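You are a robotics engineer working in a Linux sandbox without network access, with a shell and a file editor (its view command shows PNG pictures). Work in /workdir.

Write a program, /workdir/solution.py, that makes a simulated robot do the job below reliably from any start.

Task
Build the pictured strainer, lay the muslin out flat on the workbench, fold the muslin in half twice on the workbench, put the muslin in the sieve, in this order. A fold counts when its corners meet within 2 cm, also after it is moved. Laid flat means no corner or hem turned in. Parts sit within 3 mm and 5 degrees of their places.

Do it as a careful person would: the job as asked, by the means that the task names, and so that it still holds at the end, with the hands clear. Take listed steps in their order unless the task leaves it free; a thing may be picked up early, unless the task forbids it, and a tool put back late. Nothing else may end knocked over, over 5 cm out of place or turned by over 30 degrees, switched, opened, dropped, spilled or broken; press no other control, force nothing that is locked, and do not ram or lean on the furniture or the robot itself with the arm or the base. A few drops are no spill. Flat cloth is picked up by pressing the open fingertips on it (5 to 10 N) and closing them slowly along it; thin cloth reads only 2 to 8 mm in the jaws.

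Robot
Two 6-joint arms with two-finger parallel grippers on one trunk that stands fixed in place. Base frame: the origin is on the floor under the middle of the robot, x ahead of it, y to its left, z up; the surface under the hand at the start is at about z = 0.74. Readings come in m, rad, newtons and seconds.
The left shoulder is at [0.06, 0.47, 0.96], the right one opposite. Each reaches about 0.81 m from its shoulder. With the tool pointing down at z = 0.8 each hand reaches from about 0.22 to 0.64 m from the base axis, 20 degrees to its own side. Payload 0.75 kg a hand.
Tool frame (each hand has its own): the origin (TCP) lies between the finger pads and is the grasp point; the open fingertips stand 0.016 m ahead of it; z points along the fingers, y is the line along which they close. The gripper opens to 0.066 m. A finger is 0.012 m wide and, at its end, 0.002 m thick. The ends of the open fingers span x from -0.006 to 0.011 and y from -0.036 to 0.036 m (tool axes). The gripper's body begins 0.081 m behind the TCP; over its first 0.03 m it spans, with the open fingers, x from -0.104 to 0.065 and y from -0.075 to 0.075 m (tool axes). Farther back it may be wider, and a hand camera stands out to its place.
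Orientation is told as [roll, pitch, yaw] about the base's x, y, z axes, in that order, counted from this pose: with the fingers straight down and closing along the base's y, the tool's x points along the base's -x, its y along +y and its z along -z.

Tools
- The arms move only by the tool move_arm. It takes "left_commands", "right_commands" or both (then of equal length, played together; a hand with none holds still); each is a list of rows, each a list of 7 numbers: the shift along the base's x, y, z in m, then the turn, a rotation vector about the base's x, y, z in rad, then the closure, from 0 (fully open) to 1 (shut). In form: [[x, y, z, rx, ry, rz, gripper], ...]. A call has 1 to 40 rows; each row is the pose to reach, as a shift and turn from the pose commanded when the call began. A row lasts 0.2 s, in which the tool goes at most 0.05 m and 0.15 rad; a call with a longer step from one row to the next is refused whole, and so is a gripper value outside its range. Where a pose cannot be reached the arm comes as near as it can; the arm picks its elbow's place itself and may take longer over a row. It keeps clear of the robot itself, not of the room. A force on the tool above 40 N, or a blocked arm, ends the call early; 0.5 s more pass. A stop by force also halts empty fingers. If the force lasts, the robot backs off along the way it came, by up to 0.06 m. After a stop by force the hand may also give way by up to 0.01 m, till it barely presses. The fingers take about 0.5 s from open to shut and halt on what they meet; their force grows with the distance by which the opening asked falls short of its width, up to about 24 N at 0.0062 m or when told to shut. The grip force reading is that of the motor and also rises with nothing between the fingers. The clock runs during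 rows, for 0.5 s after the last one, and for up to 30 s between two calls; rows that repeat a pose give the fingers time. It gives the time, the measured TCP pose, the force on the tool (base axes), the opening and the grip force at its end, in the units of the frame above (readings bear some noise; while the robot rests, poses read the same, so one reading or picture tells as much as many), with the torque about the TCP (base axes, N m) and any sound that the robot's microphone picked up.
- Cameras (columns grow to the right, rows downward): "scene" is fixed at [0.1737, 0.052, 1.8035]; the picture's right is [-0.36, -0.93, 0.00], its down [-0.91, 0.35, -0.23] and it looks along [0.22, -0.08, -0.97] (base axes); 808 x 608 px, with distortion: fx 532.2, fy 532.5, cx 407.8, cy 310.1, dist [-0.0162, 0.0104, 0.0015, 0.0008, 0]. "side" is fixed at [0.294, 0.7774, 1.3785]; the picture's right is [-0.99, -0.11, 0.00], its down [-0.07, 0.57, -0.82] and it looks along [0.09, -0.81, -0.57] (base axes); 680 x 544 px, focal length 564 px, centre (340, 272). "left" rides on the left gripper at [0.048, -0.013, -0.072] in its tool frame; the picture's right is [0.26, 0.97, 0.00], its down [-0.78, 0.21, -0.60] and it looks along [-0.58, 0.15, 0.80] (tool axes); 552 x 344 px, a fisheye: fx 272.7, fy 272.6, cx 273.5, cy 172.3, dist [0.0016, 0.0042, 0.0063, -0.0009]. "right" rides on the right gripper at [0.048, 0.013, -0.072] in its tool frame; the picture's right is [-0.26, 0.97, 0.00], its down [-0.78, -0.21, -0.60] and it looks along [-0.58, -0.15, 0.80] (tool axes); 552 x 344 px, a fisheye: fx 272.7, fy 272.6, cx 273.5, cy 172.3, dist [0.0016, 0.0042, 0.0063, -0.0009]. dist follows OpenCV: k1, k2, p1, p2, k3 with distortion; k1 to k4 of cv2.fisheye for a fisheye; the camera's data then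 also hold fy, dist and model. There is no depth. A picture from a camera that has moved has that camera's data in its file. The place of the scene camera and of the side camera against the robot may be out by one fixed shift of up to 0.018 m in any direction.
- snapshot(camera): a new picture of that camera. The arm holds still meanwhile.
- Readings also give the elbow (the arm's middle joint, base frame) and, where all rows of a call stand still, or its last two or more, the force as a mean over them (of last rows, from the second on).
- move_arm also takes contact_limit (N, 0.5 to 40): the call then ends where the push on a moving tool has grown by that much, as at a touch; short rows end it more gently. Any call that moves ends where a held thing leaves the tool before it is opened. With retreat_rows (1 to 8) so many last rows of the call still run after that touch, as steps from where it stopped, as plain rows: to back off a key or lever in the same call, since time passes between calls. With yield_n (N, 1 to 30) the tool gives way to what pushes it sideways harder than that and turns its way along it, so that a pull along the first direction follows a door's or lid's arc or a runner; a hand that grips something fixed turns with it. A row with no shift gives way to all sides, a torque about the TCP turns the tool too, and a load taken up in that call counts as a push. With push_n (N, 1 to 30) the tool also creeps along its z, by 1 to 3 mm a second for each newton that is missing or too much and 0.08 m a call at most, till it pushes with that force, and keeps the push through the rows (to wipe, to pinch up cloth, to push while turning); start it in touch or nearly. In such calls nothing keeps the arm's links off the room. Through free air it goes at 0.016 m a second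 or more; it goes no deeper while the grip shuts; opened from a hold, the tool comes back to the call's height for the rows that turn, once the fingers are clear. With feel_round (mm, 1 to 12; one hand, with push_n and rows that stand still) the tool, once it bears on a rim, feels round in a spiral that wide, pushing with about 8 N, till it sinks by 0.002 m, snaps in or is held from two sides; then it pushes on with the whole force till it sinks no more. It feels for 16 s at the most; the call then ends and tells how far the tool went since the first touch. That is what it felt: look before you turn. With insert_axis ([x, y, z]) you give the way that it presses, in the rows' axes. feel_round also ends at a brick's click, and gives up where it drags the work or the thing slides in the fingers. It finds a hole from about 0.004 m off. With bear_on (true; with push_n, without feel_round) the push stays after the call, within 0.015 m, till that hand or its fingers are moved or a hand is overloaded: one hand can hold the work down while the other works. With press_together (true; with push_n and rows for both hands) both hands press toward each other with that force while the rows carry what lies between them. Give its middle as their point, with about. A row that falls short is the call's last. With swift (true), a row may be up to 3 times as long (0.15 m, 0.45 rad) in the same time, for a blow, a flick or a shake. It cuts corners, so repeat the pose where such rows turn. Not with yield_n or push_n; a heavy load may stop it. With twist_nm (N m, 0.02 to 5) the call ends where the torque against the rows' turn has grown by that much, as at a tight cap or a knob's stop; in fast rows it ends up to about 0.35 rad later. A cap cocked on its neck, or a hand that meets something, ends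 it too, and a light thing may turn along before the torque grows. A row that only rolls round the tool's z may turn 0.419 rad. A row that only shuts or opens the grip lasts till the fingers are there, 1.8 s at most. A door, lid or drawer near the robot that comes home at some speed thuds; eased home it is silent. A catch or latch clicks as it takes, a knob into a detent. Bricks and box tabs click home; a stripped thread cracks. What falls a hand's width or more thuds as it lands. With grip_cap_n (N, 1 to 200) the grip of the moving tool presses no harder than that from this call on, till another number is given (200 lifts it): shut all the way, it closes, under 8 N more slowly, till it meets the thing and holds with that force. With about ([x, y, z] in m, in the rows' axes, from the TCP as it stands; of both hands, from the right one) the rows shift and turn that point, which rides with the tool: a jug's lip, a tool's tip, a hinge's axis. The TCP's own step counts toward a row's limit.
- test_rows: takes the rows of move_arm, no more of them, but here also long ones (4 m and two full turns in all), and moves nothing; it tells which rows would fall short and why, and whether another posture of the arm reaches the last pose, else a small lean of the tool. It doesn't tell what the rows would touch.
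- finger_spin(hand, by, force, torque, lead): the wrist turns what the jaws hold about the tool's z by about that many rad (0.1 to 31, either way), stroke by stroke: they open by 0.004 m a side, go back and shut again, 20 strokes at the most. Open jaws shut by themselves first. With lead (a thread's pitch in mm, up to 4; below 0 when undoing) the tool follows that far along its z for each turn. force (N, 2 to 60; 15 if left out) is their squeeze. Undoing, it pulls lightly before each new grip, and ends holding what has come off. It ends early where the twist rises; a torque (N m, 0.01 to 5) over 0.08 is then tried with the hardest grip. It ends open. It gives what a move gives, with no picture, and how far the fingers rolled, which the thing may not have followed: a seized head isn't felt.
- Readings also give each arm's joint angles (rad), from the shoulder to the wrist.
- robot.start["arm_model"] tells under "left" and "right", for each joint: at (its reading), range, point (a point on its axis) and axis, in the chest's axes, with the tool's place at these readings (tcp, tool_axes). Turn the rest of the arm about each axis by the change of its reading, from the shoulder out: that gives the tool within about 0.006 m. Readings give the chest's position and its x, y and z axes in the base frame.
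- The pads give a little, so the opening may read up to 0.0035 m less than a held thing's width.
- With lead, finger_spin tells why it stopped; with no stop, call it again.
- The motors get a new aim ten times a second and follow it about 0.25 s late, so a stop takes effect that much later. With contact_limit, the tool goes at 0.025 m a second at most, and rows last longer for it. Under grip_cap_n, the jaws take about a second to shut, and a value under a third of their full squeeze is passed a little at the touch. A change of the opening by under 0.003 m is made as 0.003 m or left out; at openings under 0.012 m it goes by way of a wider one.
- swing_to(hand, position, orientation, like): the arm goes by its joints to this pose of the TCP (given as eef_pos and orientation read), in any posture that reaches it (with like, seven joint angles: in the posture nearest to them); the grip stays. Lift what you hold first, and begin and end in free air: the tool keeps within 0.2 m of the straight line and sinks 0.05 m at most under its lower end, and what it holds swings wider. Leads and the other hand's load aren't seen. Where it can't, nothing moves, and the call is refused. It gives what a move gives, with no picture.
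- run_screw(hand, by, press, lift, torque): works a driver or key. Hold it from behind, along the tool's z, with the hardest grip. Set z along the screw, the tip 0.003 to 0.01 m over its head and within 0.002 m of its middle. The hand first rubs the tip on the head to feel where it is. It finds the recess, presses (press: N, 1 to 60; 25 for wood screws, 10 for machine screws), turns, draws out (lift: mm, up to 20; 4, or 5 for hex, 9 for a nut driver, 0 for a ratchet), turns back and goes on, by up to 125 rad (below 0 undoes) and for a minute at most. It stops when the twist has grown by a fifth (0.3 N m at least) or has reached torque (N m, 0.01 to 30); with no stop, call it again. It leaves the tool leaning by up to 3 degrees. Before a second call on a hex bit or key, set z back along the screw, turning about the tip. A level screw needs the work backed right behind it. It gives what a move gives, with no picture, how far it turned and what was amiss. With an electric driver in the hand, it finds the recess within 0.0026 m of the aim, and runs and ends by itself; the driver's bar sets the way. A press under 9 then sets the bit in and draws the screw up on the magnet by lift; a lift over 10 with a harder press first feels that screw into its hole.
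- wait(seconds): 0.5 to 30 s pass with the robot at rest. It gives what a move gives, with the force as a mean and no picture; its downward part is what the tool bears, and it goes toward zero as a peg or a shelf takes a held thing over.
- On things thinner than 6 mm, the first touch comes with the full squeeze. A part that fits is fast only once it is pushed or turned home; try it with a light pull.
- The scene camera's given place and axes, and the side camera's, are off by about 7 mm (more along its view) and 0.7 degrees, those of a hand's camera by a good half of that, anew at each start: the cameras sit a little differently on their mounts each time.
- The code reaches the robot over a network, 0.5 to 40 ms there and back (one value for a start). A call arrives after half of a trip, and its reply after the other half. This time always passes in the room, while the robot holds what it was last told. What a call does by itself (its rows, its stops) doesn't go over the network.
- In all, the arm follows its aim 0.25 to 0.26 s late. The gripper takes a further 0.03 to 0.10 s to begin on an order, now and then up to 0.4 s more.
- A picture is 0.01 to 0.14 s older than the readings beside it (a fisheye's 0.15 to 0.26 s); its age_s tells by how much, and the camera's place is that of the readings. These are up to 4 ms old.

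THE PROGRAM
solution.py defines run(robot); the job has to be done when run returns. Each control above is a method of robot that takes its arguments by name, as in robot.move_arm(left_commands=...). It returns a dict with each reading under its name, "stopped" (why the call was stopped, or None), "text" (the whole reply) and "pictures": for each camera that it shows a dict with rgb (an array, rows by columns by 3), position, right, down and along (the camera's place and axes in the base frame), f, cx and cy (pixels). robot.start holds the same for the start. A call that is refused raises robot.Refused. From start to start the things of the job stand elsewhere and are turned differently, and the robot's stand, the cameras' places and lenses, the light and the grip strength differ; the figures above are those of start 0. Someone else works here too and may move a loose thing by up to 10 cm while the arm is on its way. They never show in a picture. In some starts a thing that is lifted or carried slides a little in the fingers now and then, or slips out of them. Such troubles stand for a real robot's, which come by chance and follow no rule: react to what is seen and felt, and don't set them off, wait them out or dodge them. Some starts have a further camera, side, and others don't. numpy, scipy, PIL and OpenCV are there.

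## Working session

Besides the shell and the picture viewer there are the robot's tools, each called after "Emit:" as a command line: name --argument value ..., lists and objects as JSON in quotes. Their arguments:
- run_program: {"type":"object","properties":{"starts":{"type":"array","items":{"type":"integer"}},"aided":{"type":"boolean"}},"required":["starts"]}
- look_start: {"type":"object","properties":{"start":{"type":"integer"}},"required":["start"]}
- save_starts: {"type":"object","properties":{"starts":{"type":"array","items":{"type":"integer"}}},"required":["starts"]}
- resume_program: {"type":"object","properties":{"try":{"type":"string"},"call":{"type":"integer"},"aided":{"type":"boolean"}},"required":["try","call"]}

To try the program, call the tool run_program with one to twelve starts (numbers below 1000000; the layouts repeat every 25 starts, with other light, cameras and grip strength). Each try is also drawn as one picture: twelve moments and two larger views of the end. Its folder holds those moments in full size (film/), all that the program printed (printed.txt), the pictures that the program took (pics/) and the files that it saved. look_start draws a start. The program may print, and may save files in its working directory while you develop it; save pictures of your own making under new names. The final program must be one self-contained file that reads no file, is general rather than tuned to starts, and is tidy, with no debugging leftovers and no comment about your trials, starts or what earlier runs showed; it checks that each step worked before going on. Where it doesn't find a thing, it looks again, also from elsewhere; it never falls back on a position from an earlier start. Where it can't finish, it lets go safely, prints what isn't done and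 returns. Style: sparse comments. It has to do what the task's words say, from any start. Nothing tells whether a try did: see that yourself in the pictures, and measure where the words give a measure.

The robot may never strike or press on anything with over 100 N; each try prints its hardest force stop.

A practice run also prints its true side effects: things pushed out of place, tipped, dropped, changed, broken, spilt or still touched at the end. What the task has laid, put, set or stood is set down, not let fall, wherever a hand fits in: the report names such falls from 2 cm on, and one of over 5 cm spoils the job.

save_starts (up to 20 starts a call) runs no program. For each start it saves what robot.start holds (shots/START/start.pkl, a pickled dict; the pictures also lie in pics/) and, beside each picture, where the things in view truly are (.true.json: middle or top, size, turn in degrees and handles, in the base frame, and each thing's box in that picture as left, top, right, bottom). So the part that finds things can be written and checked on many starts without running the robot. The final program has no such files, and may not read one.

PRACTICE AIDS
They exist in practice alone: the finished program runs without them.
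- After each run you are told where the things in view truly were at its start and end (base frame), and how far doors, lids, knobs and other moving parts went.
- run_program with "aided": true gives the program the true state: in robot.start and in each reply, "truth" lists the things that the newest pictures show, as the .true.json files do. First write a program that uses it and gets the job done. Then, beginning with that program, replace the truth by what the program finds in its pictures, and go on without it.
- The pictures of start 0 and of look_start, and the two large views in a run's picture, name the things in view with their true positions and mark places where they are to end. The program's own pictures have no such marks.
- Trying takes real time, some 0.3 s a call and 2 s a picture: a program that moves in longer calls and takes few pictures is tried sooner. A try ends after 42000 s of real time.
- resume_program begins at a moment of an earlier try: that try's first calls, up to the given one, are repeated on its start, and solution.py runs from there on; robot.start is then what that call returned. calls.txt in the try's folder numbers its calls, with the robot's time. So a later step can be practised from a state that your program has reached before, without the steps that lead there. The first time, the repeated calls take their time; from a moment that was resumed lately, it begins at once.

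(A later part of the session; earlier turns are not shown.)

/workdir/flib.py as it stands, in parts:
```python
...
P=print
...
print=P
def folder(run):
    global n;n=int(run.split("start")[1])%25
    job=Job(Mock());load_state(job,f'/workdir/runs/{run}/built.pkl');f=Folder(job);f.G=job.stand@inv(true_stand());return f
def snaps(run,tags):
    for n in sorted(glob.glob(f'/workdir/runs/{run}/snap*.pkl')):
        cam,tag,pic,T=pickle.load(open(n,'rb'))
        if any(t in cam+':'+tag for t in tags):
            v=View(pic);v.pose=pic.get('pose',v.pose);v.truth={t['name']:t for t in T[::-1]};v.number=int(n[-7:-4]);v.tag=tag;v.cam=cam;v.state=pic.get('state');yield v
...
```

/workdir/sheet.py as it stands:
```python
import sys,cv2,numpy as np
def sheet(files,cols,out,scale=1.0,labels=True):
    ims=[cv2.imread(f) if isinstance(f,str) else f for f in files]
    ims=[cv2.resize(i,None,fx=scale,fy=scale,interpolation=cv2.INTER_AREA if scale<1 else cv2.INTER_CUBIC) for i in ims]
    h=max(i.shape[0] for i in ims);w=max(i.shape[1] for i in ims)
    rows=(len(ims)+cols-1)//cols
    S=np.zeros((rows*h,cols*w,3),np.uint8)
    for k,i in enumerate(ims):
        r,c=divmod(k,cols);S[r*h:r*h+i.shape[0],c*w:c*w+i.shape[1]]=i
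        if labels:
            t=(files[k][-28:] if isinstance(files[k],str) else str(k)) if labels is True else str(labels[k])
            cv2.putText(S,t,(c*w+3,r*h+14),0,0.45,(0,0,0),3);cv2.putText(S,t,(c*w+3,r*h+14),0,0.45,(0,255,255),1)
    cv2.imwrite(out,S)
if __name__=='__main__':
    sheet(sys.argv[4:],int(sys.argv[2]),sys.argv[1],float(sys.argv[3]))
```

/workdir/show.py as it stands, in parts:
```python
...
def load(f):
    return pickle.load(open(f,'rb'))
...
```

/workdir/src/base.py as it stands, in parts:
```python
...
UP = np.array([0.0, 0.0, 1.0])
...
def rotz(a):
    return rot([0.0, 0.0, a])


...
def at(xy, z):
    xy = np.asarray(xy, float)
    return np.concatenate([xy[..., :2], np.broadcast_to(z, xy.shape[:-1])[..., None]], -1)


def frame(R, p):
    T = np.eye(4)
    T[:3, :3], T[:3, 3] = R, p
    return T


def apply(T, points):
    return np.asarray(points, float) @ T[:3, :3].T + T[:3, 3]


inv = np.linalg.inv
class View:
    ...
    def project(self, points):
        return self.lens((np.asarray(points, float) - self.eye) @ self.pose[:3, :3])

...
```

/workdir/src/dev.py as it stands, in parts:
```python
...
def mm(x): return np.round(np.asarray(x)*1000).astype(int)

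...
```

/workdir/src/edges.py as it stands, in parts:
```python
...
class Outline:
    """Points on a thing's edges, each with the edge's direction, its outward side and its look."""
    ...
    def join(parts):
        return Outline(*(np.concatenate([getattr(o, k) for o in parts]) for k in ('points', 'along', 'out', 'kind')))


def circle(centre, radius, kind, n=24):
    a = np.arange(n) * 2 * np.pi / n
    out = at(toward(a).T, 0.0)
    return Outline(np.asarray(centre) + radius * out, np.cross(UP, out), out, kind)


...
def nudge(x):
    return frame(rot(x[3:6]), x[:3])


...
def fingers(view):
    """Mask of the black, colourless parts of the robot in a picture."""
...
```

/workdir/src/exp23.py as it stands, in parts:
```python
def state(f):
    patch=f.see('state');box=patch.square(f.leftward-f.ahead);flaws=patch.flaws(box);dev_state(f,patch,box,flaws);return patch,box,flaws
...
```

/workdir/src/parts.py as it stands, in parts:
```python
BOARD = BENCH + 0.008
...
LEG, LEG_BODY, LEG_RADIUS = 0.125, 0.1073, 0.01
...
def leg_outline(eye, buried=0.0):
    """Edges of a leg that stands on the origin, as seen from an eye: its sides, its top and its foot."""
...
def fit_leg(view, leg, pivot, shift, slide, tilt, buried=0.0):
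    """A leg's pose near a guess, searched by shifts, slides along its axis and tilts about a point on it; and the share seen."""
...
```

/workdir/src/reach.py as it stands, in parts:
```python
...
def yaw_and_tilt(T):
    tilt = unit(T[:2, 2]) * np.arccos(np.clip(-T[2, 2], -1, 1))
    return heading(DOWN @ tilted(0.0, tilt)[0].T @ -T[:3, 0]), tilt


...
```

View /workdir/v/a.png

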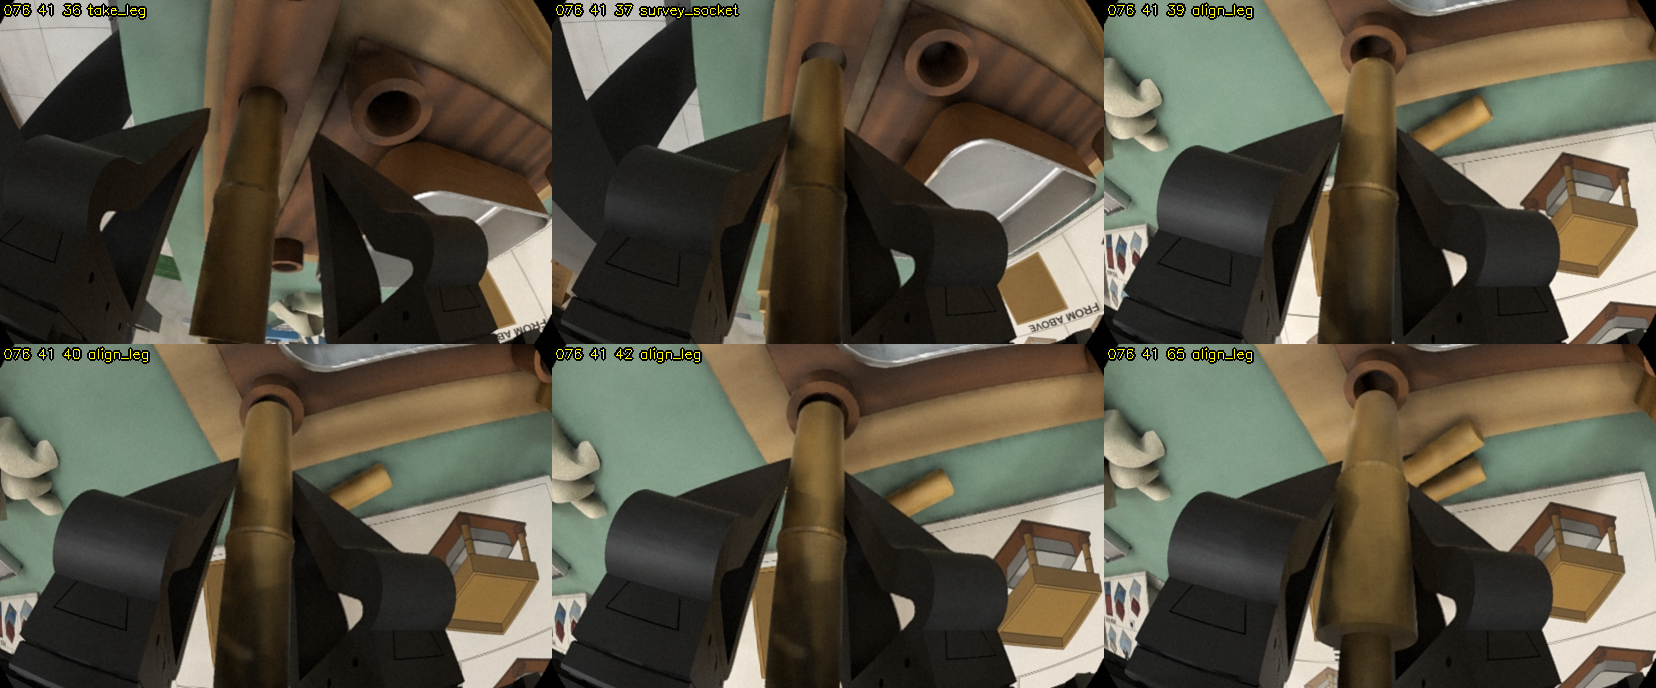

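```bash
cd /workdir && cat flib.py pv.py; cat src/parts.py | sed -n 1,200p | grep -n -A42 "^def leg_outline\|^def fit_leg"; python3 - <<'E'
from flib import *
for v in snaps('076_start41',['left:']):
    if v.number in (17,18,19,35,36,37,61,62,63,71,72): 
        d=pickle.load(open('runs/076_start41/snap%03d.pkl'%v.number,'rb'))
        s=d[2]['state']['left'];print(v.number,v.tag,s['pose'][:3,3].round(4),round(s['width'],4),s['q'].round(2), [ (np.round(t['centre'],3).tolist(),t['tilt']) for t in d[3] if t['name']=='bamboo leg'])
print(s['errors'])
E
```

```text
# offline Folder from a run's built.pkl
import sys,os,pickle,glob,json,numpy as np
P=print
from sheet import sheet
_src=open('/workdir/mock.py').read()
exec(open('/workdir/solution.py').read().replace('def run(robot)','def run_(robot)'))
exec(_src[_src.index('class Mock'):_src.index('robot=Mock()')])
print=P
def folder(run):
    global n;n=int(run.split("start")[1])%25
    job=Job(Mock());load_state(job,f'/workdir/runs/{run}/built.pkl');f=Folder(job);f.G=job.stand@inv(true_stand());return f
def snaps(run,tags):
    for n in sorted(glob.glob(f'/workdir/runs/{run}/snap*.pkl')):
        cam,tag,pic,T=pickle.load(open(n,'rb'))
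        if any(t in cam+':'+tag for t in tags):
            v=View(pic);v.pose=pic.get('pose',v.pose);v.truth={t['name']:t for t in T[::-1]};v.number=int(n[-7:-4]);v.tag=tag;v.cam=cam;v.state=pic.get('state');yield v
def tc(f,v):
    m=np.array(v.truth['muslin']['own_corners']);c=apply(f.G,m);c[:,2]=m[:,2];return c
def sync(f,v):
    s=v.truth.get('drip stand') or v.truth.get('sieve')
    if s and 'centre' in s: f.job.stand=f.G@level([*s['centre'][:2],np.radians(s['yaw']+90)],BOARD)
# pv.py cols scale RUN:n,n,...
import sys,pickle
from sheet import sheet
ims=[];lab=[]
for a in sys.argv[3:]:
    run,ns=a.split(':')
    for n in ns.split(','):
        cam,tag,pic,T=pickle.load(open(f'/workdir/runs/{run}/snap{int(n):03d}.pkl','rb'));ims.append(pic['rgb'][...,::-1].copy());lab.append(f'{run[:3]} {run[9:]} {n} {tag}')
sheet(ims,int(sys.argv[1]),'/workdir/v/a.png',float(sys.argv[2]),lab)
47:def leg_outline(eye, buried=0.0):
48-    """Edges of a leg that stands on the origin, as seen from an eye: its sides, its top and its foot."""
49-    lines = []
50-    for radius, low, high, n in ((LEG_RADIUS, buried + 0.003, 0.058, 22), (LEG_RADIUS, 0.072, 0.103, 20), (0.005, 0.109, 0.117, 8)):
51-        for s in (-1, 1):
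52-            out = at(toward(heading(eye) + s * np.arccos(min(radius / norm(eye[:2]), 1))), 0.0)
53-            lines.append(line(radius * out + low * UP, radius * out + high * UP, out, STEP, n))
54-    top, foot = circle(LEG_BODY * UP, LEG_RADIUS, STEP, 48), circle(np.zeros(3), LEG_RADIUS, RISE, 64)
55-    foot.out *= -1
56-    top = top[top.out[:, :2] @ unit(eye[:2]) > (-0.6 if eye[2] > LEG_BODY + 0.02 else 0.2)]
57-    return Outline.join(lines[:4]), Outline.join([top, *lines[4:]]), foot[(foot.out[:, :2] @ unit(eye[:2]) < -0.35) & (buried == 0)]
58-
59-
60-def legs_outline(eye):
61-    """Sides of the four legs in a stand on the origin."""
62-    feet = [quarter(k) @ frame(np.eye(3), [SOCKET, SOCKET, SOCKET_FLOOR]) for k in range(4)]
63-    return Outline.join([leg_outline(apply(inv(T), eye), 0.04)[0].moved(T) for T in feet])
64-
65-
66-def node_shift(view, leg, span):
67-    """How far along a leg its node, which is at half its length, shows from where it is expected."""
68-    shifts = np.arange(-span - 0.003, span + 0.003, 0.0003)
69-    arc = LEG_RADIUS * toward(heading(apply(inv(leg), view.eye)) + np.linspace(-0.7, 0.7, 29)).T
70-    skin = at(np.broadcast_to(arc, (len(shifts), *arc.shape)), LEG / 2 + shifts[:, None])
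71-    grey = sample(shade(view), view.project(apply(leg, skin))).mean(-1)
72-    detail = ndimage.gaussian_filter(grey, (0.7, 2.5)) - ndimage.gaussian_filter(grey, (3, 2.5))
73-    return shifts[10 + np.argmax(ndimage.gaussian_filter1d(np.mean(detail ** 2, 1), 3)[10:-10])]
74-
75-
76:def fit_leg(view, leg, pivot, shift, slide, tilt, buried=0.0):
77-    """A leg's pose near a guess, searched by shifts, slides along its axis and tilts about a point on it; and the share seen."""
78-    hidden, mid, top = fingers(view), frame(np.eye(3), pivot * UP), frame(np.eye(3), LEG_BODY * UP)
79-
80-    def edges():
81-        return leg_outline(apply(inv(leg), view.eye), buried)
82-
83-    def scan(outline, moves):
84-        score = sweep(view, inv(view.pose) @ leg @ np.array(moves), outline, hidden)
85-        return leg @ moves[np.argmax(score - 0.015 * np.abs(np.linspace(-1, 1, len(moves))))]
86-
87-    grid = [(shift[0], 0.001), (shift[1], 0.001), FIXED, (tilt[0], 0.02), (tilt[1], 0.02), FIXED]
88-    sigma = [0.005, 0.005, 1e-4, tilt[0] + 0.01, tilt[1] + 0.01, 1e-4]
89-    leg = settle_on(view, edges()[0].moved(inv(mid)), leg @ mid, sigma, grid, hidden, (5, 3, 2))[0] @ inv(mid)
90-    if apply(inv(leg), view.eye)[2] > LEG + 0.04:
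91-        leg = scan(edges()[1], [frame(np.eye(3), d * UP) for d in np.arange(-slide, slide, 0.0003)])
92-    else:
93-        leg = leg @ frame(np.eye(3), node_shift(view, leg, slide) * UP)
94-    if not buried:
95-        axis = unit(np.cross(UP, apply(inv(leg), view.eye)))
96-        leg = scan(edges()[2], [top @ nudge([0, 0, 0, *(a * axis)]) @ inv(top) for a in np.arange(-0.07, 0.07, 0.002)])
97-    T, seen = settle_on(view, Outline.join(edges()).moved(inv(mid)), leg @ mid, [0.002] * 3 + [0.02, 0.02, 1e-4], [FIXED] * 6, hidden, (3, 2))
98-    return T @ inv(mid), seen
99-
100-
101-def cover(view, points, mask=None):
102-    """Adds the hull of some points to a mask."""
103-    mask = np.zeros((view.h, view.w), np.uint8) if mask is None else mask
104-    hull = cv2.convexHull(np.clip(view.project(points), -3000, 3000).astype(np.int32))
105-    cv2.fillConvexPoly(mask, hull, 1)
106-    cv2.polylines(mask, [hull], True, 1, 5)
107-    return mask
108-
109-
110-def leg_hull(T):
111-    return apply(T, np.vstack([circle(z * UP, LEG_RADIUS + 0.001, STEP, 12).points for z in (0, 0.06, LEG)]))
112-
113-
114-def settle_on(view, outline, T, sigma, grid, hidden=None, reaches=(4, 3, 2)):
115-    """Pose of an outline near T, and the share of its edges in view that agree. The search starts from a grid of nudges."""
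116-    axes = [np.arange(-span, span + 1e-9, step) for span, step in grid]
117-    x = np.stack(np.meshgrid(*axes), -1).reshape(-1, 6)
118-    poses = np.tile(np.eye(4), (len(x), 1, 1))
18 take_leg [0.3355 0.3532 0.9   ] 0.043 [-0.09 -0.09  2.33 -0.68  0.89  1.59] [([0.328, 0.351, 0.81], 0), ([0.33, 0.291, 0.81], 0), ([0.333, 0.231, 0.81], 0), ([0.336, 0.171, 0.81], 0)]
19 take_leg [0.3361 0.3509 0.796 ] 0.043 [-0.1   0.23  2.43 -1.03  0.57  2.02] [([0.328, 0.351, 0.81], 0), ([0.33, 0.291, 0.81], 0), ([0.333, 0.231, 0.81], 0), ([0.336, 0.171, 0.81], 0)]
35 take_leg [0.3379 0.2946 0.8989] 0.0432 [-0.39  0.01  2.17 -0.42  0.91  1.28] [([0.606, 0.118, 0.769], 116), ([0.33, 0.291, 0.81], 0), ([0.333, 0.231, 0.81], 0), ([0.336, 0.171, 0.81], 0)]
36 take_leg [0.3356 0.298  0.795 ] 0.0432 [-0.38  0.27  2.29 -0.6   0.56  1.51] [([0.606, 0.118, 0.769], 116), ([0.33, 0.29, 0.811], 0), ([0.333, 0.231, 0.81], 0), ([0.336, 0.171, 0.81], 0)]
37 survey_socket [0.3363 0.287  0.8206] 0.0189 [-0.41  0.2   2.26 -0.54  0.64  1.4 ] [([0.606, 0.118, 0.769], 116), ([0.335, 0.284, 0.835], 8), ([0.333, 0.231, 0.81], 0), ([0.336, 0.171, 0.81], 0)]
61 take_leg [0.3366 0.2335 0.8977] 0.0429 [-0.7   0.06  2.09 -0.03  0.81 -0.34] [([0.658, 0.152, 0.75], 90), ([0.601, 0.134, 0.768], 115), ([0.333, 0.231, 0.81], 0), ([0.336, 0.171, 0.81], 0)]
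62 take_leg [0.3443 0.2274 0.8044] 0.0429 [-0.7   0.29  2.18  0.02  0.46 -0.39] [([0.658, 0.152, 0.75], 90), ([0.601, 0.134, 0.768], 115), ([0.334, 0.23, 0.81], 1), ([0.337, 0.168, 0.811], 3)]
63 survey_socket [0.3432 0.2297 0.8203] 0.0144 [-0.7   0.25  2.16  0.01  0.55 -0.37] [([0.658, 0.152, 0.75], 90), ([0.601, 0.134, 0.768], 115), ([0.329, 0.234, 0.825], 2), ([0.335, 0.172, 0.811], 0)]
71 take_leg [0.3425 0.1747 0.9027] 0.0429 [-0.78  0.23  1.83 -0.09  1.   -0.07] [([0.66, 0.152, 0.75], 90), ([0.637, 0.158, 0.753], 94), ([0.549, 0.157, 0.816], 0), ([0.335, 0.171, 0.81], 0)]
72 take_leg [0.3401 0.1715 0.7995] 0.0429 [-0.79  0.43  1.93 -0.1   0.7  -0.07] [([0.66, 0.152, 0.75], 90), ([0.637, 0.158, 0.753], 94), ([0.549, 0.157, 0.816], 0), ([0.335, 0.172, 0.811], 0)]
[-0.0285 -0.0154  0.0043  0.0939 -0.0142  0.0701]
```

```bash
cd /workdir && python3 pv.py 3 1.0 076_start41:17,18,19,35,36,37,61,62,63
```

```text
(no output)
```

View /workdir/v/a.png

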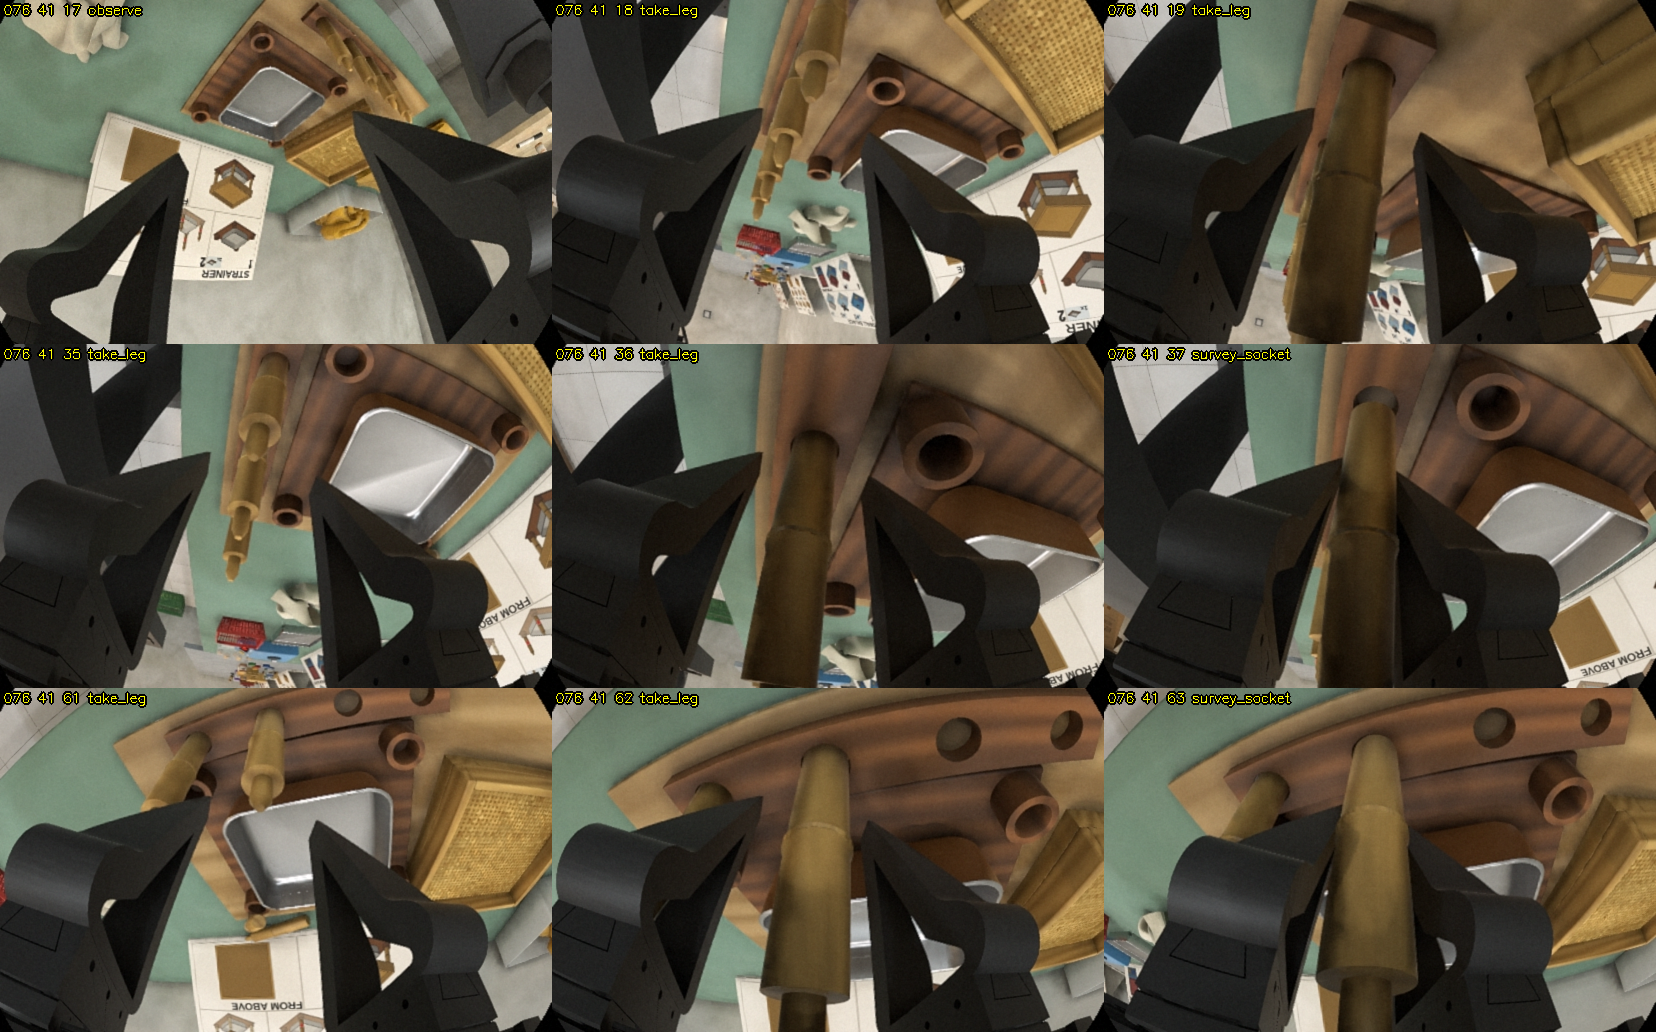

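```bash
cd /workdir && cat src/edges.py | sed -n 1,177p; sed -n 114,135p src/parts.py; grep -n -A22 "^def fingers" src/*.py | head -40
```

```text
RISE, RIDGE, STEP = 0, 1, 2


class Outline:
    """Points on a thing's edges, each with the edge's direction, its outward side and its look."""

    def __init__(self, points, along, out, kind):
        self.points = np.asarray(points, float)
        self.along = np.broadcast_to(along, self.points.shape).astype(float)
        self.out = np.broadcast_to(out, self.points.shape).astype(float)
        self.kind = np.broadcast_to(kind, len(self.points)).copy()

    def __len__(self):
        return len(self.points)

    def __getitem__(self, keep):
        return Outline(self.points[keep], self.along[keep], self.out[keep], self.kind[keep])

    def moved(self, T):
        return Outline(apply(T, self.points), self.along @ T[:3, :3].T, self.out @ T[:3, :3].T, self.kind)

    @staticmethod
    def join(parts):
        return Outline(*(np.concatenate([getattr(o, k) for o in parts]) for k in ('points', 'along', 'out', 'kind')))


def circle(centre, radius, kind, n=24):
    a = np.arange(n) * 2 * np.pi / n
    out = at(toward(a).T, 0.0)
    return Outline(np.asarray(centre) + radius * out, np.cross(UP, out), out, kind)


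def line(a, b, out, kind, n=20):
    a, b = np.asarray(a, float), np.asarray(b, float)
    return Outline(a + ((np.arange(n) + 0.5) / n)[:, None] * (b - a), unit(b - a), out, kind)


def quarter(k):
    return frame(rotz(k * np.pi / 2), np.zeros(3))


def square(half, z, kind, trim=0.0, n=20):
    side = line([half, trim - half, z], [half, half - trim, z], [1, 0, 0], kind, n)
    return Outline.join([side.moved(quarter(k)) for k in range(4)])


def shade(view):
    """The picture in smoothed log colour, so that edges count alike in light and shadow."""
    if not hasattr(view, 'log'):
        view.log = np.log(cv2.GaussianBlur(view.rgb.astype(np.float32), (0, 0), 0.7) + 24)
    return view.log


def trace(view, T, outline):
    """Pixels and outward picture normals of an outline whose pose in the camera is T."""
    q = apply(T, outline.points)
    px = view.lens(q)
    t = unit(view.lens(q + 1e-3 * outline.along @ T[:3, :3].T) - px)
    n = t[:, ::-1] * [1, -1]
    side = np.sum((view.lens(q + 1e-3 * outline.out @ T[:3, :3].T) - px) * n, -1)
    return px, n * np.where(side < 0, -1, 1)[:, None], view.inside(px, 3) & (q[:, 2] > 0.01)


def response(view, px, n, kind, offsets):
    """How well each offset along the normals looks like the edge's kind."""
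    t = n[:, ::-1] * [1, -1]

    def colour(shift):
        where = px[:, None] + (offsets + shift)[None, :, None] * n[:, None]
        return sum(sample(shade(view), where + s * t[:, None]) for s in (-1.0, 0.0, 1.0)) / 3

    step = colour(1.0) - colour(-1.0)
    out = np.where((kind == RISE)[:, None], step[..., :2].mean(-1),
                   np.sqrt(np.mean(step ** 2, -1) + 4 * np.var(step, -1)))
    if np.any(kind == RIDGE):
        mid = colour(0.0)[..., 1:].mean(-1)
        ridge = mid - 0.5 * (colour(-2.2) + colour(2.2))[..., 1:].mean(-1)
        out = np.where((kind == RIDGE)[:, None], ridge, out)
    return np.maximum(out, 0.0)


def match(view, T, outline, reach, hidden=None):
    """Nearest edges in the picture: the kept model points, their pixels, normals and weights."""
    px, n, ok = trace(view, T, outline)
    if hidden is not None:
        ok &= sample(hidden, px[None])[0] == 0
    if not ok.any():
        return outline.points[ok], px[ok], n[ok], np.zeros(0)
    outline, px, n = outline[ok], px[ok], n[ok]
    offsets = np.arange(-reach - 0.5, reach + 0.51, 0.5)
    r = response(view, px, n, outline.kind, offsets)
    peak = (r[:, 1:-1] >= r[:, :-2]) & (r[:, 1:-1] >= r[:, 2:])
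    best = 1 + np.argmax(np.sqrt(r[:, 1:-1]) * peak * np.exp(-0.4 * (offsets[1:-1] / reach) ** 2), 1)
    i = np.arange(len(px))
    a, b, c = r[i, best - 1], r[i, best], r[i, best + 1]
    shift = offsets[best] + 0.25 * np.clip((c - a) / np.maximum(2 * b - a - c, 1e-6), -1, 1)
    weight = np.clip((b - 0.02) / 0.1, 0, 1) * peak.any(1)
    ok = weight > 0
    return outline.points[ok], (px + shift[:, None] * n)[ok], n[ok], weight[ok]


def misfit(view, T, found):
    points, px, n, _ = found
    return np.sum((view.lens(apply(T, points)) - px) * n, -1)


def nudge(x):
    return frame(rot(x[3:6]), x[:3])


def solve(residual, x, sigma, weight, scale, rounds=4):
    """Robust Gauss-Newton steps with a prior of spread sigma about zero; gives x and its covariance."""
    x, prior = np.array(x, float), np.diag(1 / np.asarray(sigma, float) ** 2)
    for _ in range(rounds):
        r = residual(x)
        J = np.stack([(residual(x + d) - r) / 1e-6 for d in np.eye(len(x)) * 1e-6], -1)
        w = weight / (1 + (r / scale) ** 2) ** 2
        H = J.T @ (J * w[:, None]) + prior
        x -= np.linalg.solve(H, J.T @ (w * r) + prior @ x)
    return x, inv(H)


def refine(sights, x, sigma, reaches=(5, 3, 2)):
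    """Fits x to edges. A sight is (view, outline, hidden mask, function of x giving the outline's pose in the camera).

    Gives x, its covariance, and for each sight the matches that agree with the fit.
    """
    for reach in reaches:
        found = [match(view, pose(x), outline, reach, hidden) for view, outline, hidden, pose in sights]

        def residual(y):
            return np.concatenate([misfit(s[0], s[3](y), f) for s, f in zip(sights, found)])

        x, cov = solve(residual, x, sigma, np.concatenate([f[3] for f in found]), 0.4 * reach + 0.2, 3)
    good = [np.abs(misfit(s[0], s[3](x), f)) < 1.0 for s, f in zip(sights, found)]
    return x, cov, [tuple(a[g] for a in f) for f, g in zip(found, good)]


def sweep(view, poses, outline, hidden=None):
    """Edge scores of an outline for many poses in the camera."""
    if not hasattr(view, 'slopes'):
        soft = cv2.GaussianBlur(shade(view), (0, 0), 1.3)
        grey = soft[..., :2].mean(-1)
        blue = soft[..., 1:].mean(-1)
        ridge = cv2.GaussianBlur(np.maximum(blue - cv2.GaussianBlur(blue, (0, 0), 2.5), 0), (0, 0), 0.8)
        layers = (grey, soft[..., 0] - soft[..., 1], soft[..., 2] - soft[..., 1])
        view.slopes = np.dstack([cv2.Sobel(c, -1, *d) / 4 for c in layers for d in ((1, 0), (0, 1))] + [ridge])
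    slopes = view.slopes if hidden is None else view.slopes * (hidden == 0)[..., None]
    slopes = [np.ascontiguousarray(slopes[..., :4]), np.ascontiguousarray(slopes[..., 4:])]
    scores = []
    for k in range(0, len(poses), 500):
        T = np.asarray(poses[k:k + 500])
        turn = T[:, :3, :3].transpose(0, 2, 1)
        q = outline.points @ turn + T[:, None, :3, 3]
        px = view.lens(q)
        n = unit(view.lens(q + 1e-3 * outline.along @ turn) - px)[..., ::-1] * [1, -1]
        n *= np.sign(np.sum((view.lens(q + 1e-3 * outline.out @ turn) - px) * n, -1))[..., None]
        s = np.dstack([sample(layer, px, cv2.BORDER_CONSTANT) for layer in slopes])
        sx, sy, nx, ny = s[..., 0:6:2], s[..., 1:6:2], n[..., :1], n[..., 1:]
        across, lengthwise = sx * nx + sy * ny, np.abs(sx * ny - sy * nx)
        r = np.where(outline.kind == RISE, across[..., 0] - 0.5 * lengthwise[..., 0], norm(across) - norm(lengthwise))
        r = np.where(outline.kind == RIDGE, 1.5 * s[..., 6], r)
        scores.append(np.clip(r, -0.03, 0.12).mean(1))
    return np.concatenate(scores)


def fingers(view):
    """Mask of the black, colourless parts of the robot in a picture."""
    rgb = cv2.GaussianBlur(view.rgb, (0, 0), 1.0).astype(np.float32)
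    top = rgb.max(-1)
    dark = ((top < 85) & (rgb[..., 0] - rgb[..., 2] < 4 + 0.12 * top)).astype(np.uint8)
    labels, n = ndimage.label(cv2.morphologyEx(dark, cv2.MORPH_OPEN, np.ones((3, 3), np.uint8)))
    big = np.bincount(labels.ravel()) > 2500
    big[0] = False
    return cv2.dilate(big[labels].astype(np.uint8), np.ones((9, 9), np.uint8))
def settle_on(view, outline, T, sigma, grid, hidden=None, reaches=(4, 3, 2)):
    """Pose of an outline near T, and the share of its edges in view that agree. The search starts from a grid of nudges."""
    axes = [np.arange(-span, span + 1e-9, step) for span, step in grid]
    x = np.stack(np.meshgrid(*axes), -1).reshape(-1, 6)
    poses = np.tile(np.eye(4), (len(x), 1, 1))
    poses[:, :3, :3], poses[:, :3, 3] = rot(x[:, 3:]), x[:, :3]
    base = inv(view.pose) @ T
    best = x[np.argmax(sweep(view, base @ poses, outline[::2], hidden))]
    x, _, found = refine([(view, outline, hidden, lambda x: base @ nudge(x))], best, sigma, reaches)
    px, _, visible = trace(view, base @ nudge(x), outline)
    if hidden is not None:
        visible &= sample(hidden, px[None])[0] == 0
    return T @ nudge(x), len(found[0][0]) / max(visible.sum(), 0.25 * len(outline))


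STAND_EDGES, BOARD_EDGES = stand_outline(), board_outline()


def tints(view):
    """Redness, blueness and brightness of each pixel, counted from those of the green bench."""
    if not hasattr(view, 'tint'):
        log = np.log(cv2.GaussianBlur(view.rgb.astype(np.float32), (0, 0), 0.8) + 8)
src/edges.py:169:def fingers(view):
src/edges.py-170-    """Mask of the black, colourless parts of the robot in a picture."""
src/edges.py-171-    rgb = cv2.GaussianBlur(view.rgb, (0, 0), 1.0).astype(np.float32)
src/edges.py-172-    top = rgb.max(-1)
src/edges.py-173-    dark = ((top < 85) & (rgb[..., 0] - rgb[..., 2] < 4 + 0.12 * top)).astype(np.uint8)
src/edges.py-174-    labels, n = ndimage.label(cv2.morphologyEx(dark, cv2.MORPH_OPEN, np.ones((3, 3), np.uint8)))
src/edges.py-175-    big = np.bincount(labels.ravel()) > 2500
src/edges.py-176-    big[0] = False
src/edges.py-177-    return cv2.dilate(big[labels].astype(np.uint8), np.ones((9, 9), np.uint8))
```

```bash
cd /workdir && cat > t80.py <<'E'
from flib import *
run='076_start41';ims=[];lab=[]
V={v.number:v for v in snaps(run,['left:'])}
def draw(v,legs):
    im=np.uint8(np.clip(255*(v.rgb[...,::-1]/255.)**.6,0,255));im[fingers(v)>0]=im[fingers(v)>0]//2+np.uint8([60,0,0])
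    im=cv2.resize(im,None,fx=2,fy=2)
    for T,c in zip(legs,[(0,255,0),(0,0,255),(255,255,0)]):
        for p in v.project(apply(T,np.vstack([Outline.join(leg_outline(apply(inv(T),v.eye))).points,circle(LEG/2*UP,LEG_RADIUS,0).points]))): cv2.circle(im,(int(2*p[0]+.5),int(2*p[1]+.5)),1,c,-1)
    return im[:,340:740]
for take,views,slot in((19,(20,22,23),[.328,.351]),(36,(37,39,40),[.33,.291])):
    v=V[take];P=v.state['left']['pose'];yaw=yaw_and_tilt(P)[0]
    leg=frame(rotz(yaw),at(P[:3,3],BOARD));leg,s=fit_leg(v,leg,0,(.006,.006),.004,(0,0),.012)
    held=inv(P)@leg;print(take,s,held[:3,3],held[:3,2]);ims.append(draw(v,[leg]));lab.append(str(take))
    held=nudge([0,0,0,np.arctan(held[1,2]/held[2,2]),0,0])@held;held[1,3]=0
    for n in views:
        v=V[n];P=v.state['left']['pose'];fits=[fit_leg(v,P@held,inv(held)[2,3],(a,y),b,(.04,c)) for a,y,b,c in((.002,.002,.007,.04),(.007,.002,.025,.3),(.007,.004,.025,.3))]
        for T,s in fits: print('  ',n,round(s,2),mm((inv(P)@T)[:3,3]),np.degrees((inv(P)@T)[:3,2]).round(1),np.degrees(T[:2,2]).round(1))
        ims.append(draw(v,[P@held,fits[0][0],fits[1][0]]));lab.append(str(n))
sheet(ims,4,'v/a.png',1.0,lab)
print(inv(v.state['left']['mount'])@folder(run).left.nominal if 0 else v.state['left']['mount'])
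E
python3 t80.py
```

```text
19 0.9479166666666666 [ 0.0234 -0.0005  0.0446] [-0.4665 -0.0099 -0.8845]
   20 0.47 [20  3 41] [-23.3  -2.8 -52.3] [-2.8  1.7]
   20 0.65 [20  1 35] [-14.7   0.2 -55.4] [-1.4 11.2]
   20 0.94 [20  1 41] [-22.4   3.2 -52.6] [2.9 3.7]
   22 0.55 [20  3 43] [-24.7  -2.3 -51.7] [-3.  -0.6]
   22 0.47 [21  1 34] [-14.   -0.1 -55.6] [-11.2   7.5]
   22 0.85 [20  1 42] [-22.2   3.1 -52.7] [-2.3  5.4]
   23 0.55 [20  3 43] [-24.5  -2.3 -51.7] [-0.5  0.2]
   23 0.56 [21  1 34] [-14.4  -0.  -55.5] [-8.1  8. ]
   23 0.94 [20  1 43] [-22.    3.  -52.8] [0.3 6.1]
36 0.8421052631578947 [0.0049 0.0024 0.0502] [-0.2707 -0.0232 -0.9624]
   37 0.53 [ 0  2 48] [ -7.5   0.5 -56.8] [0.8 8.4]
   37 0.63 [ 3  5 35] [ -2.1  -3.3 -57.2] [-3.  13.6]
   37 0.67 [15  1 45] [-17.2   2.9 -54.6] [ 3.4 -1.5]
   39 0.48 [15  3 46] [-19.7  -1.1 -53.8] [ 3.1 -3.1]
   39 0.43 [-6  3 44] [ -1.3  -2.6 -57.2] [-13.3   5.7]
   39 0.81 [15  2 44] [-17.6   2.6 -54.5] [3.2 1.3]
   40 0.43 [13  4 45] [-17.1  -3.2 -54.6] [ 5.8 -6.4]
   40 0.52 [-12   4  34] [  2.4  -3.1 -57.2] [-10.7   4.4]
   40 0.74 [16  2 43] [-17.7   2.5 -54.4] [ 9.4 -2. ]
[[ 0.2393 -0.7835 -0.5735  0.0492]
 [ 0.9709  0.186   0.1509 -0.0056]
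 [-0.0115 -0.5929  0.8052 -0.0766]
 [ 0.      0.      0.      1.    ]]
```

View /workdir/v/a.png

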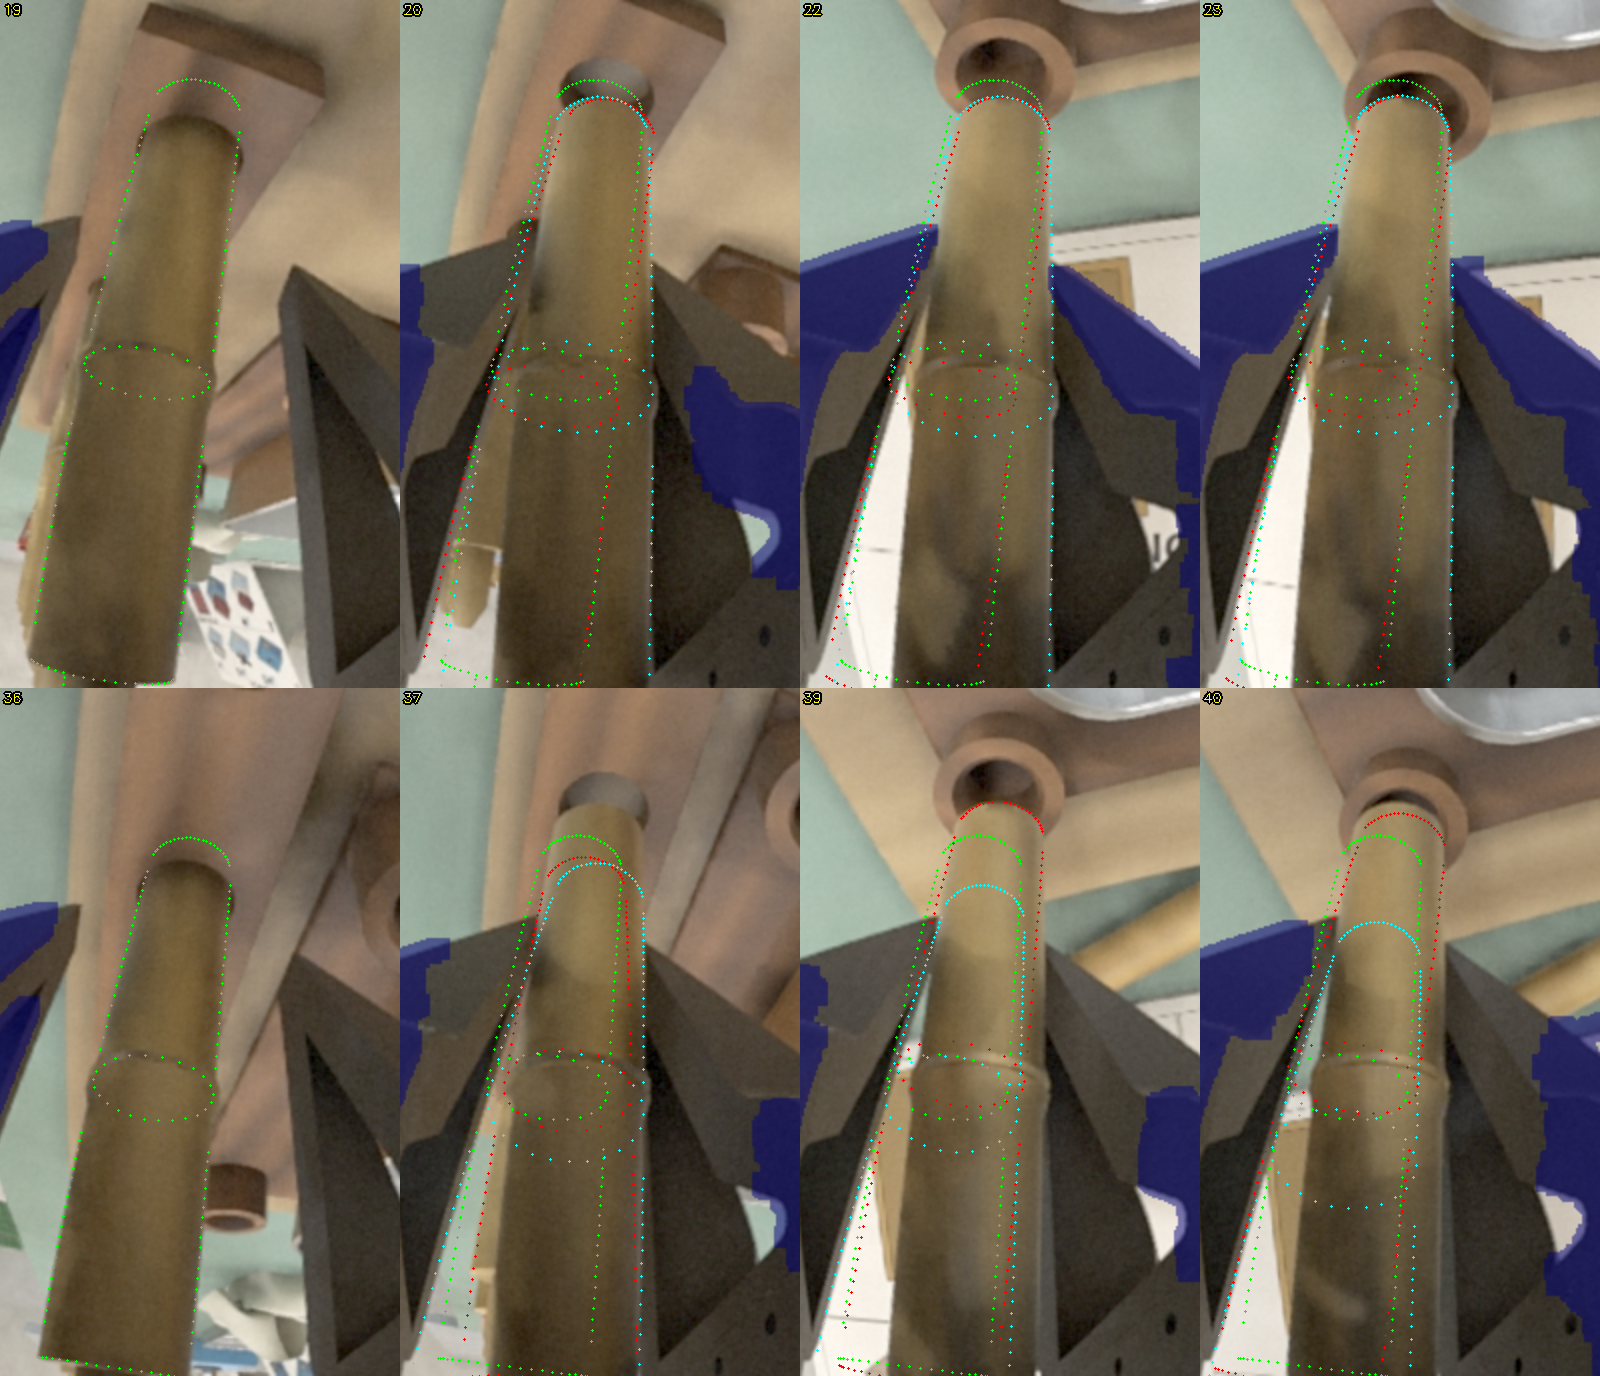

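```bash
cd /workdir && cat src/calib.py src/job.py
```

```text
BOARD_FROM_STAND = level([-0.035, 0.1205, 0.0])
VANTAGES = [(-0.16, 0.30, 0.24, 0.0), (-0.10, 0.18, 0.31, -0.5), (-0.25, 0.16, 0.26, 0.3), (-0.27, -0.02, 0.33, -0.4),
            (-0.15, -0.06, 0.27, 0.3), (-0.07, 0.04, 0.36, -0.6), (-0.16, 0.09, 0.25, 0.7), (-0.23, 0.26, 0.36, 0.2)]


def finger_outline(width):
    parts = []
    for s in (-1, 1):
        y, z = s * width / 2, TIP - 0.003
        parts += [line([-0.0019, y, z], [0.0067, y, z], [0, 0, 1], RISE, 10),
                  line([-0.0033, y, z - 0.002], [-0.0094, y, z - 0.036], [-1, 0, 0], RISE, 24),
                  line([0.0082, y - s * 0.0016, z - 0.002], [0.0135, y + s * 0.0067, z - 0.025], [1, 0, 0], RISE, 20)]
    return Outline.join(parts)


def peer(arm, eye, target, turn=0.0):
    """Pose whose camera, at eye or as near to it as the arm gets, has the target just beyond the fingertips."""
    eye = np.array(eye, float)
    for _ in range(30):
        R = rotz(arm.bearing(eye) + turn) @ DOWN
        gaze, want = R @ unit([-0.35, 0.1 * arm.side, 0.93]), unit(target - eye)
        R = rot(unit(np.cross(gaze, want)) * np.arccos(np.clip(gaze @ want, -1, 1))) @ R
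        T = frame(R, eye - R @ arm.mount[:3, 3])
        if arm.reaches(T, 0.08):
            break
        eye[:2] -= 0.015 * toward(arm.bearing(eye))
    return T


def resect(view, outline, pose, span):
    """The camera's true pose from an outline whose pose is known, searching over turns of up to span."""
    hidden, first = fingers(view), inv(view.pose) @ pose
    tilts, rolls = np.arange(-span, span + 1e-6, 0.011), np.arange(-0.66 * span, 0.67 * span, 0.03)
    turns = np.tile(np.eye(4), (len(tilts) ** 2 * len(rolls), 1, 1))
    turns[:, :3, :3] = rot(np.stack(np.meshgrid(tilts, tilts, rolls), -1).reshape(-1, 3))
    first = turns[np.argmax(sweep(view, turns @ first, outline[::2], hidden))] @ first
    x, _, found = refine([(view, outline, hidden, lambda x: nudge(x) @ first)], np.zeros(6), [0.02] * 3 + [0.1] * 3, (6, 4, 3, 2, 2))
    return nudge(x) @ first


def see_fingers(views, arm):
    """Edges of the open fingers in some of the hand's pictures."""
    outline, first = finger_outline(arm.width), inv(arm.nominal)
    r = np.arange(-0.011, 0.0111, 0.001)
    shifts = np.tile(np.eye(4), (len(r) ** 2 * len(r[::2]), 1, 1))
    shifts[:, :3, 3] = np.stack(np.meshgrid(r, r, r[::2]), -1).reshape(-1, 3)
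    first = shifts[np.argmax(sum(sweep(view, shifts @ first, outline[::3]) for view in views))] @ first
    sights = [(view, outline, None, lambda x: nudge(x) @ first) for view in views]
    return list(zip(views, refine(sights, np.zeros(6), [0.003] * 3 + [0.006] * 3, (8, 5, 3, 2))[2]))


class Survey:
    """Fits the joints' errors and the cameras' mounts to what the cameras see of the stand, the board and the fingers."""

    SPREAD = np.r_[np.tile([0.012] * 3 + [0.04] * 3 + [0.003, 0.003, 0.005] + [0.006] * 3, 2),
                   [0.02, 0.02, 0.03] * 2, [0.012] * 3 + [0.013] * 3]

    def __init__(self, rig, scene, stand):
        self.rig, self.x, self.sights = rig, np.zeros(36), []
        board, _ = locate(scene, BOARD_EDGES, flat(stand @ BOARD_FROM_STAND), BOARD, 0, 0)
        self.first, self.nominal = (flat(stand), flat(board)), scene.pose
        for k, outline in enumerate((STAND_EDGES, BOARD_EDGES)):
            self.add(scene, inv(scene.pose) @ self.part(k, self.x), outline, lambda x, k=k: inv(self.scene(x)) @ self.part(k, x))

    def part(self, k, x):
        return level(self.first[k] + x[24 + 3 * k:27 + 3 * k], BOARD)

    def scene(self, x):
        return self.nominal @ nudge(x[30:])

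    def own(self, arm, x):
        return x[:12] if arm.side > 0 else x[12:24]

    def mount(self, arm, x):
        return arm.nominal @ nudge(self.own(arm, x)[6:])

    def add(self, view, T, outline, pose):
        found = match(view, T, outline, 1.5, fingers(view))
        good = np.abs(misfit(view, T, found)) < 1.0
        self.sights.append((view, tuple(a[good] for a in found), pose))

    def observe(self, arm, span):
        """Takes a picture with a hand's camera; gives it if the stand was recognised."""
        view, q = self.rig.look(arm), arm.q
        stand, board = self.part(0, self.x), self.part(1, self.x)
        T = resect(view, Outline.join([STAND_EDGES, BOARD_EDGES.moved(inv(stand) @ board)]), stand, span)
        found = match(view, T, STAND_EDGES, 1.5, fingers(view))
        if np.sum(np.abs(misfit(view, T, found)) < 0.7) < 0.33 * len(STAND_EDGES):
            return None
        for k, outline in enumerate((STAND_EDGES, BOARD_EDGES)):
            self.add(view, T @ inv(stand) @ self.part(k, self.x), outline,
                     lambda x, k=k: inv(arm.fk(q + self.own(arm, x)[:6]) @ self.mount(arm, x)) @ self.part(k, x))
        return view

    def fit(self, rounds):
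        def residual(x):
            return np.concatenate([misfit(view, pose(x), found) for view, found, pose in self.sights])

        weight = np.concatenate([found[3] for _, found, _ in self.sights]) / 12
        for scale in (50, 4)[:rounds]:
            self.x, _ = solve(residual, self.x, self.SPREAD, weight, scale, 2)
        for arm in self.rig.arms:
            arm.errors, arm.mount = self.own(arm, self.x)[:6], self.mount(arm, self.x)
        self.rig.scene_pose = self.scene(self.x)
        return np.median(np.abs(residual(self.x)))

    def calibrate(self, arm):
        views = []
        for u, w, h, turn in VANTAGES:
            stand = self.part(0, self.x)
            eye = apply(stand, [u, w * arm.side, h])
            self.rig.go(arm, peer(arm, eye, apply(stand, [0, 0, 0.02]), turn * arm.side), step=0.048)
            view = self.observe(arm, 0.14 if len(views) < 2 else 0.07)
            if view is not None:
                views.append(view)
                if len(views) < 3:
                    self.fit(1)
        if len(views) < 5:
            return False
        for view, found in see_fingers(views[::2], arm):
            self.sights.append((view, found, lambda x: inv(self.mount(arm, x))))
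        return self.fit(2) < 1.5


class Job:
    def __init__(self, robot):
        self.rig = Rig(robot)
        self.left, self.right = self.rig.arms
        self.stand = self.board = None
        self.done = 0

    def rest(self, arm):
        return frame(rotz(arm.side * 0.2) @ DOWN, [0.22, arm.side * 0.55, 1.1])

    def park(self, *arms):
        arms = [arm for arm in arms or self.rig.arms if apart(arm.pose, self.rest(arm))[0] > 0.03 or not arm.synced]
        paths = {arm: [shifted(arm.pose, max(1.0 - arm.p[2], 0) * UP), self.rest(arm)] for arm in arms if arm.synced or arm.p[2] < 0.97}
        if paths:
            self.rig.move(paths, step=0.048)
        for arm in arms:
            if not arm.synced:
                self.rig.swing(arm, self.rest(arm))

    def calibrate(self):
        for _ in range(3):
            self.park()
            self.rig.scene_pose = None
            scene = self.rig.look()
            stand, seen = find_stand(scene)
            if seen < 0.45:
                continue
            survey = Survey(self.rig, scene, stand)
            for arm in self.rig.arms:
                good = survey.calibrate(arm)
                self.park(arm)
                if not good:
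                    break
            else:
                self.stand, self.board = survey.part(0, survey.x), survey.part(1, survey.x)
                return
        raise Failure('the drip stand was not found')

    def relocate(self):
        """Parks the hands and follows the stand and the board if they have been moved."""
        self.park()
        view = self.rig.look()
        near = locate(view, STAND_EDGES, flat(self.stand), BOARD, 0.009, 0.06)
        stand, seen = near if near[1] > 0.55 else max(near, find_stand(view), key=lambda fit: fit[1])
        if seen > 0.4 and norm(apply(stand, STAND_EDGES.points) - apply(self.stand, STAND_EDGES.points)).max() > 0.003:
            self.stand = stand
        board, sure = locate(view, BOARD_EDGES, flat(self.board), BOARD, 0.009, 0.06)
        if sure < 0.5:
            board, sure = locate(view, BOARD_EDGES, flat(self.stand @ BOARD_FROM_STAND), BOARD, 0.03, 0.15)
        trace_build('relocate', seen, sure, (stand - self.stand)[:2, 3] * 1000, (board - self.board)[:2, 3] * 1000)
        if sure > 0.5 and apart(board, self.board)[0] > 0.003:
            self.board = board
```

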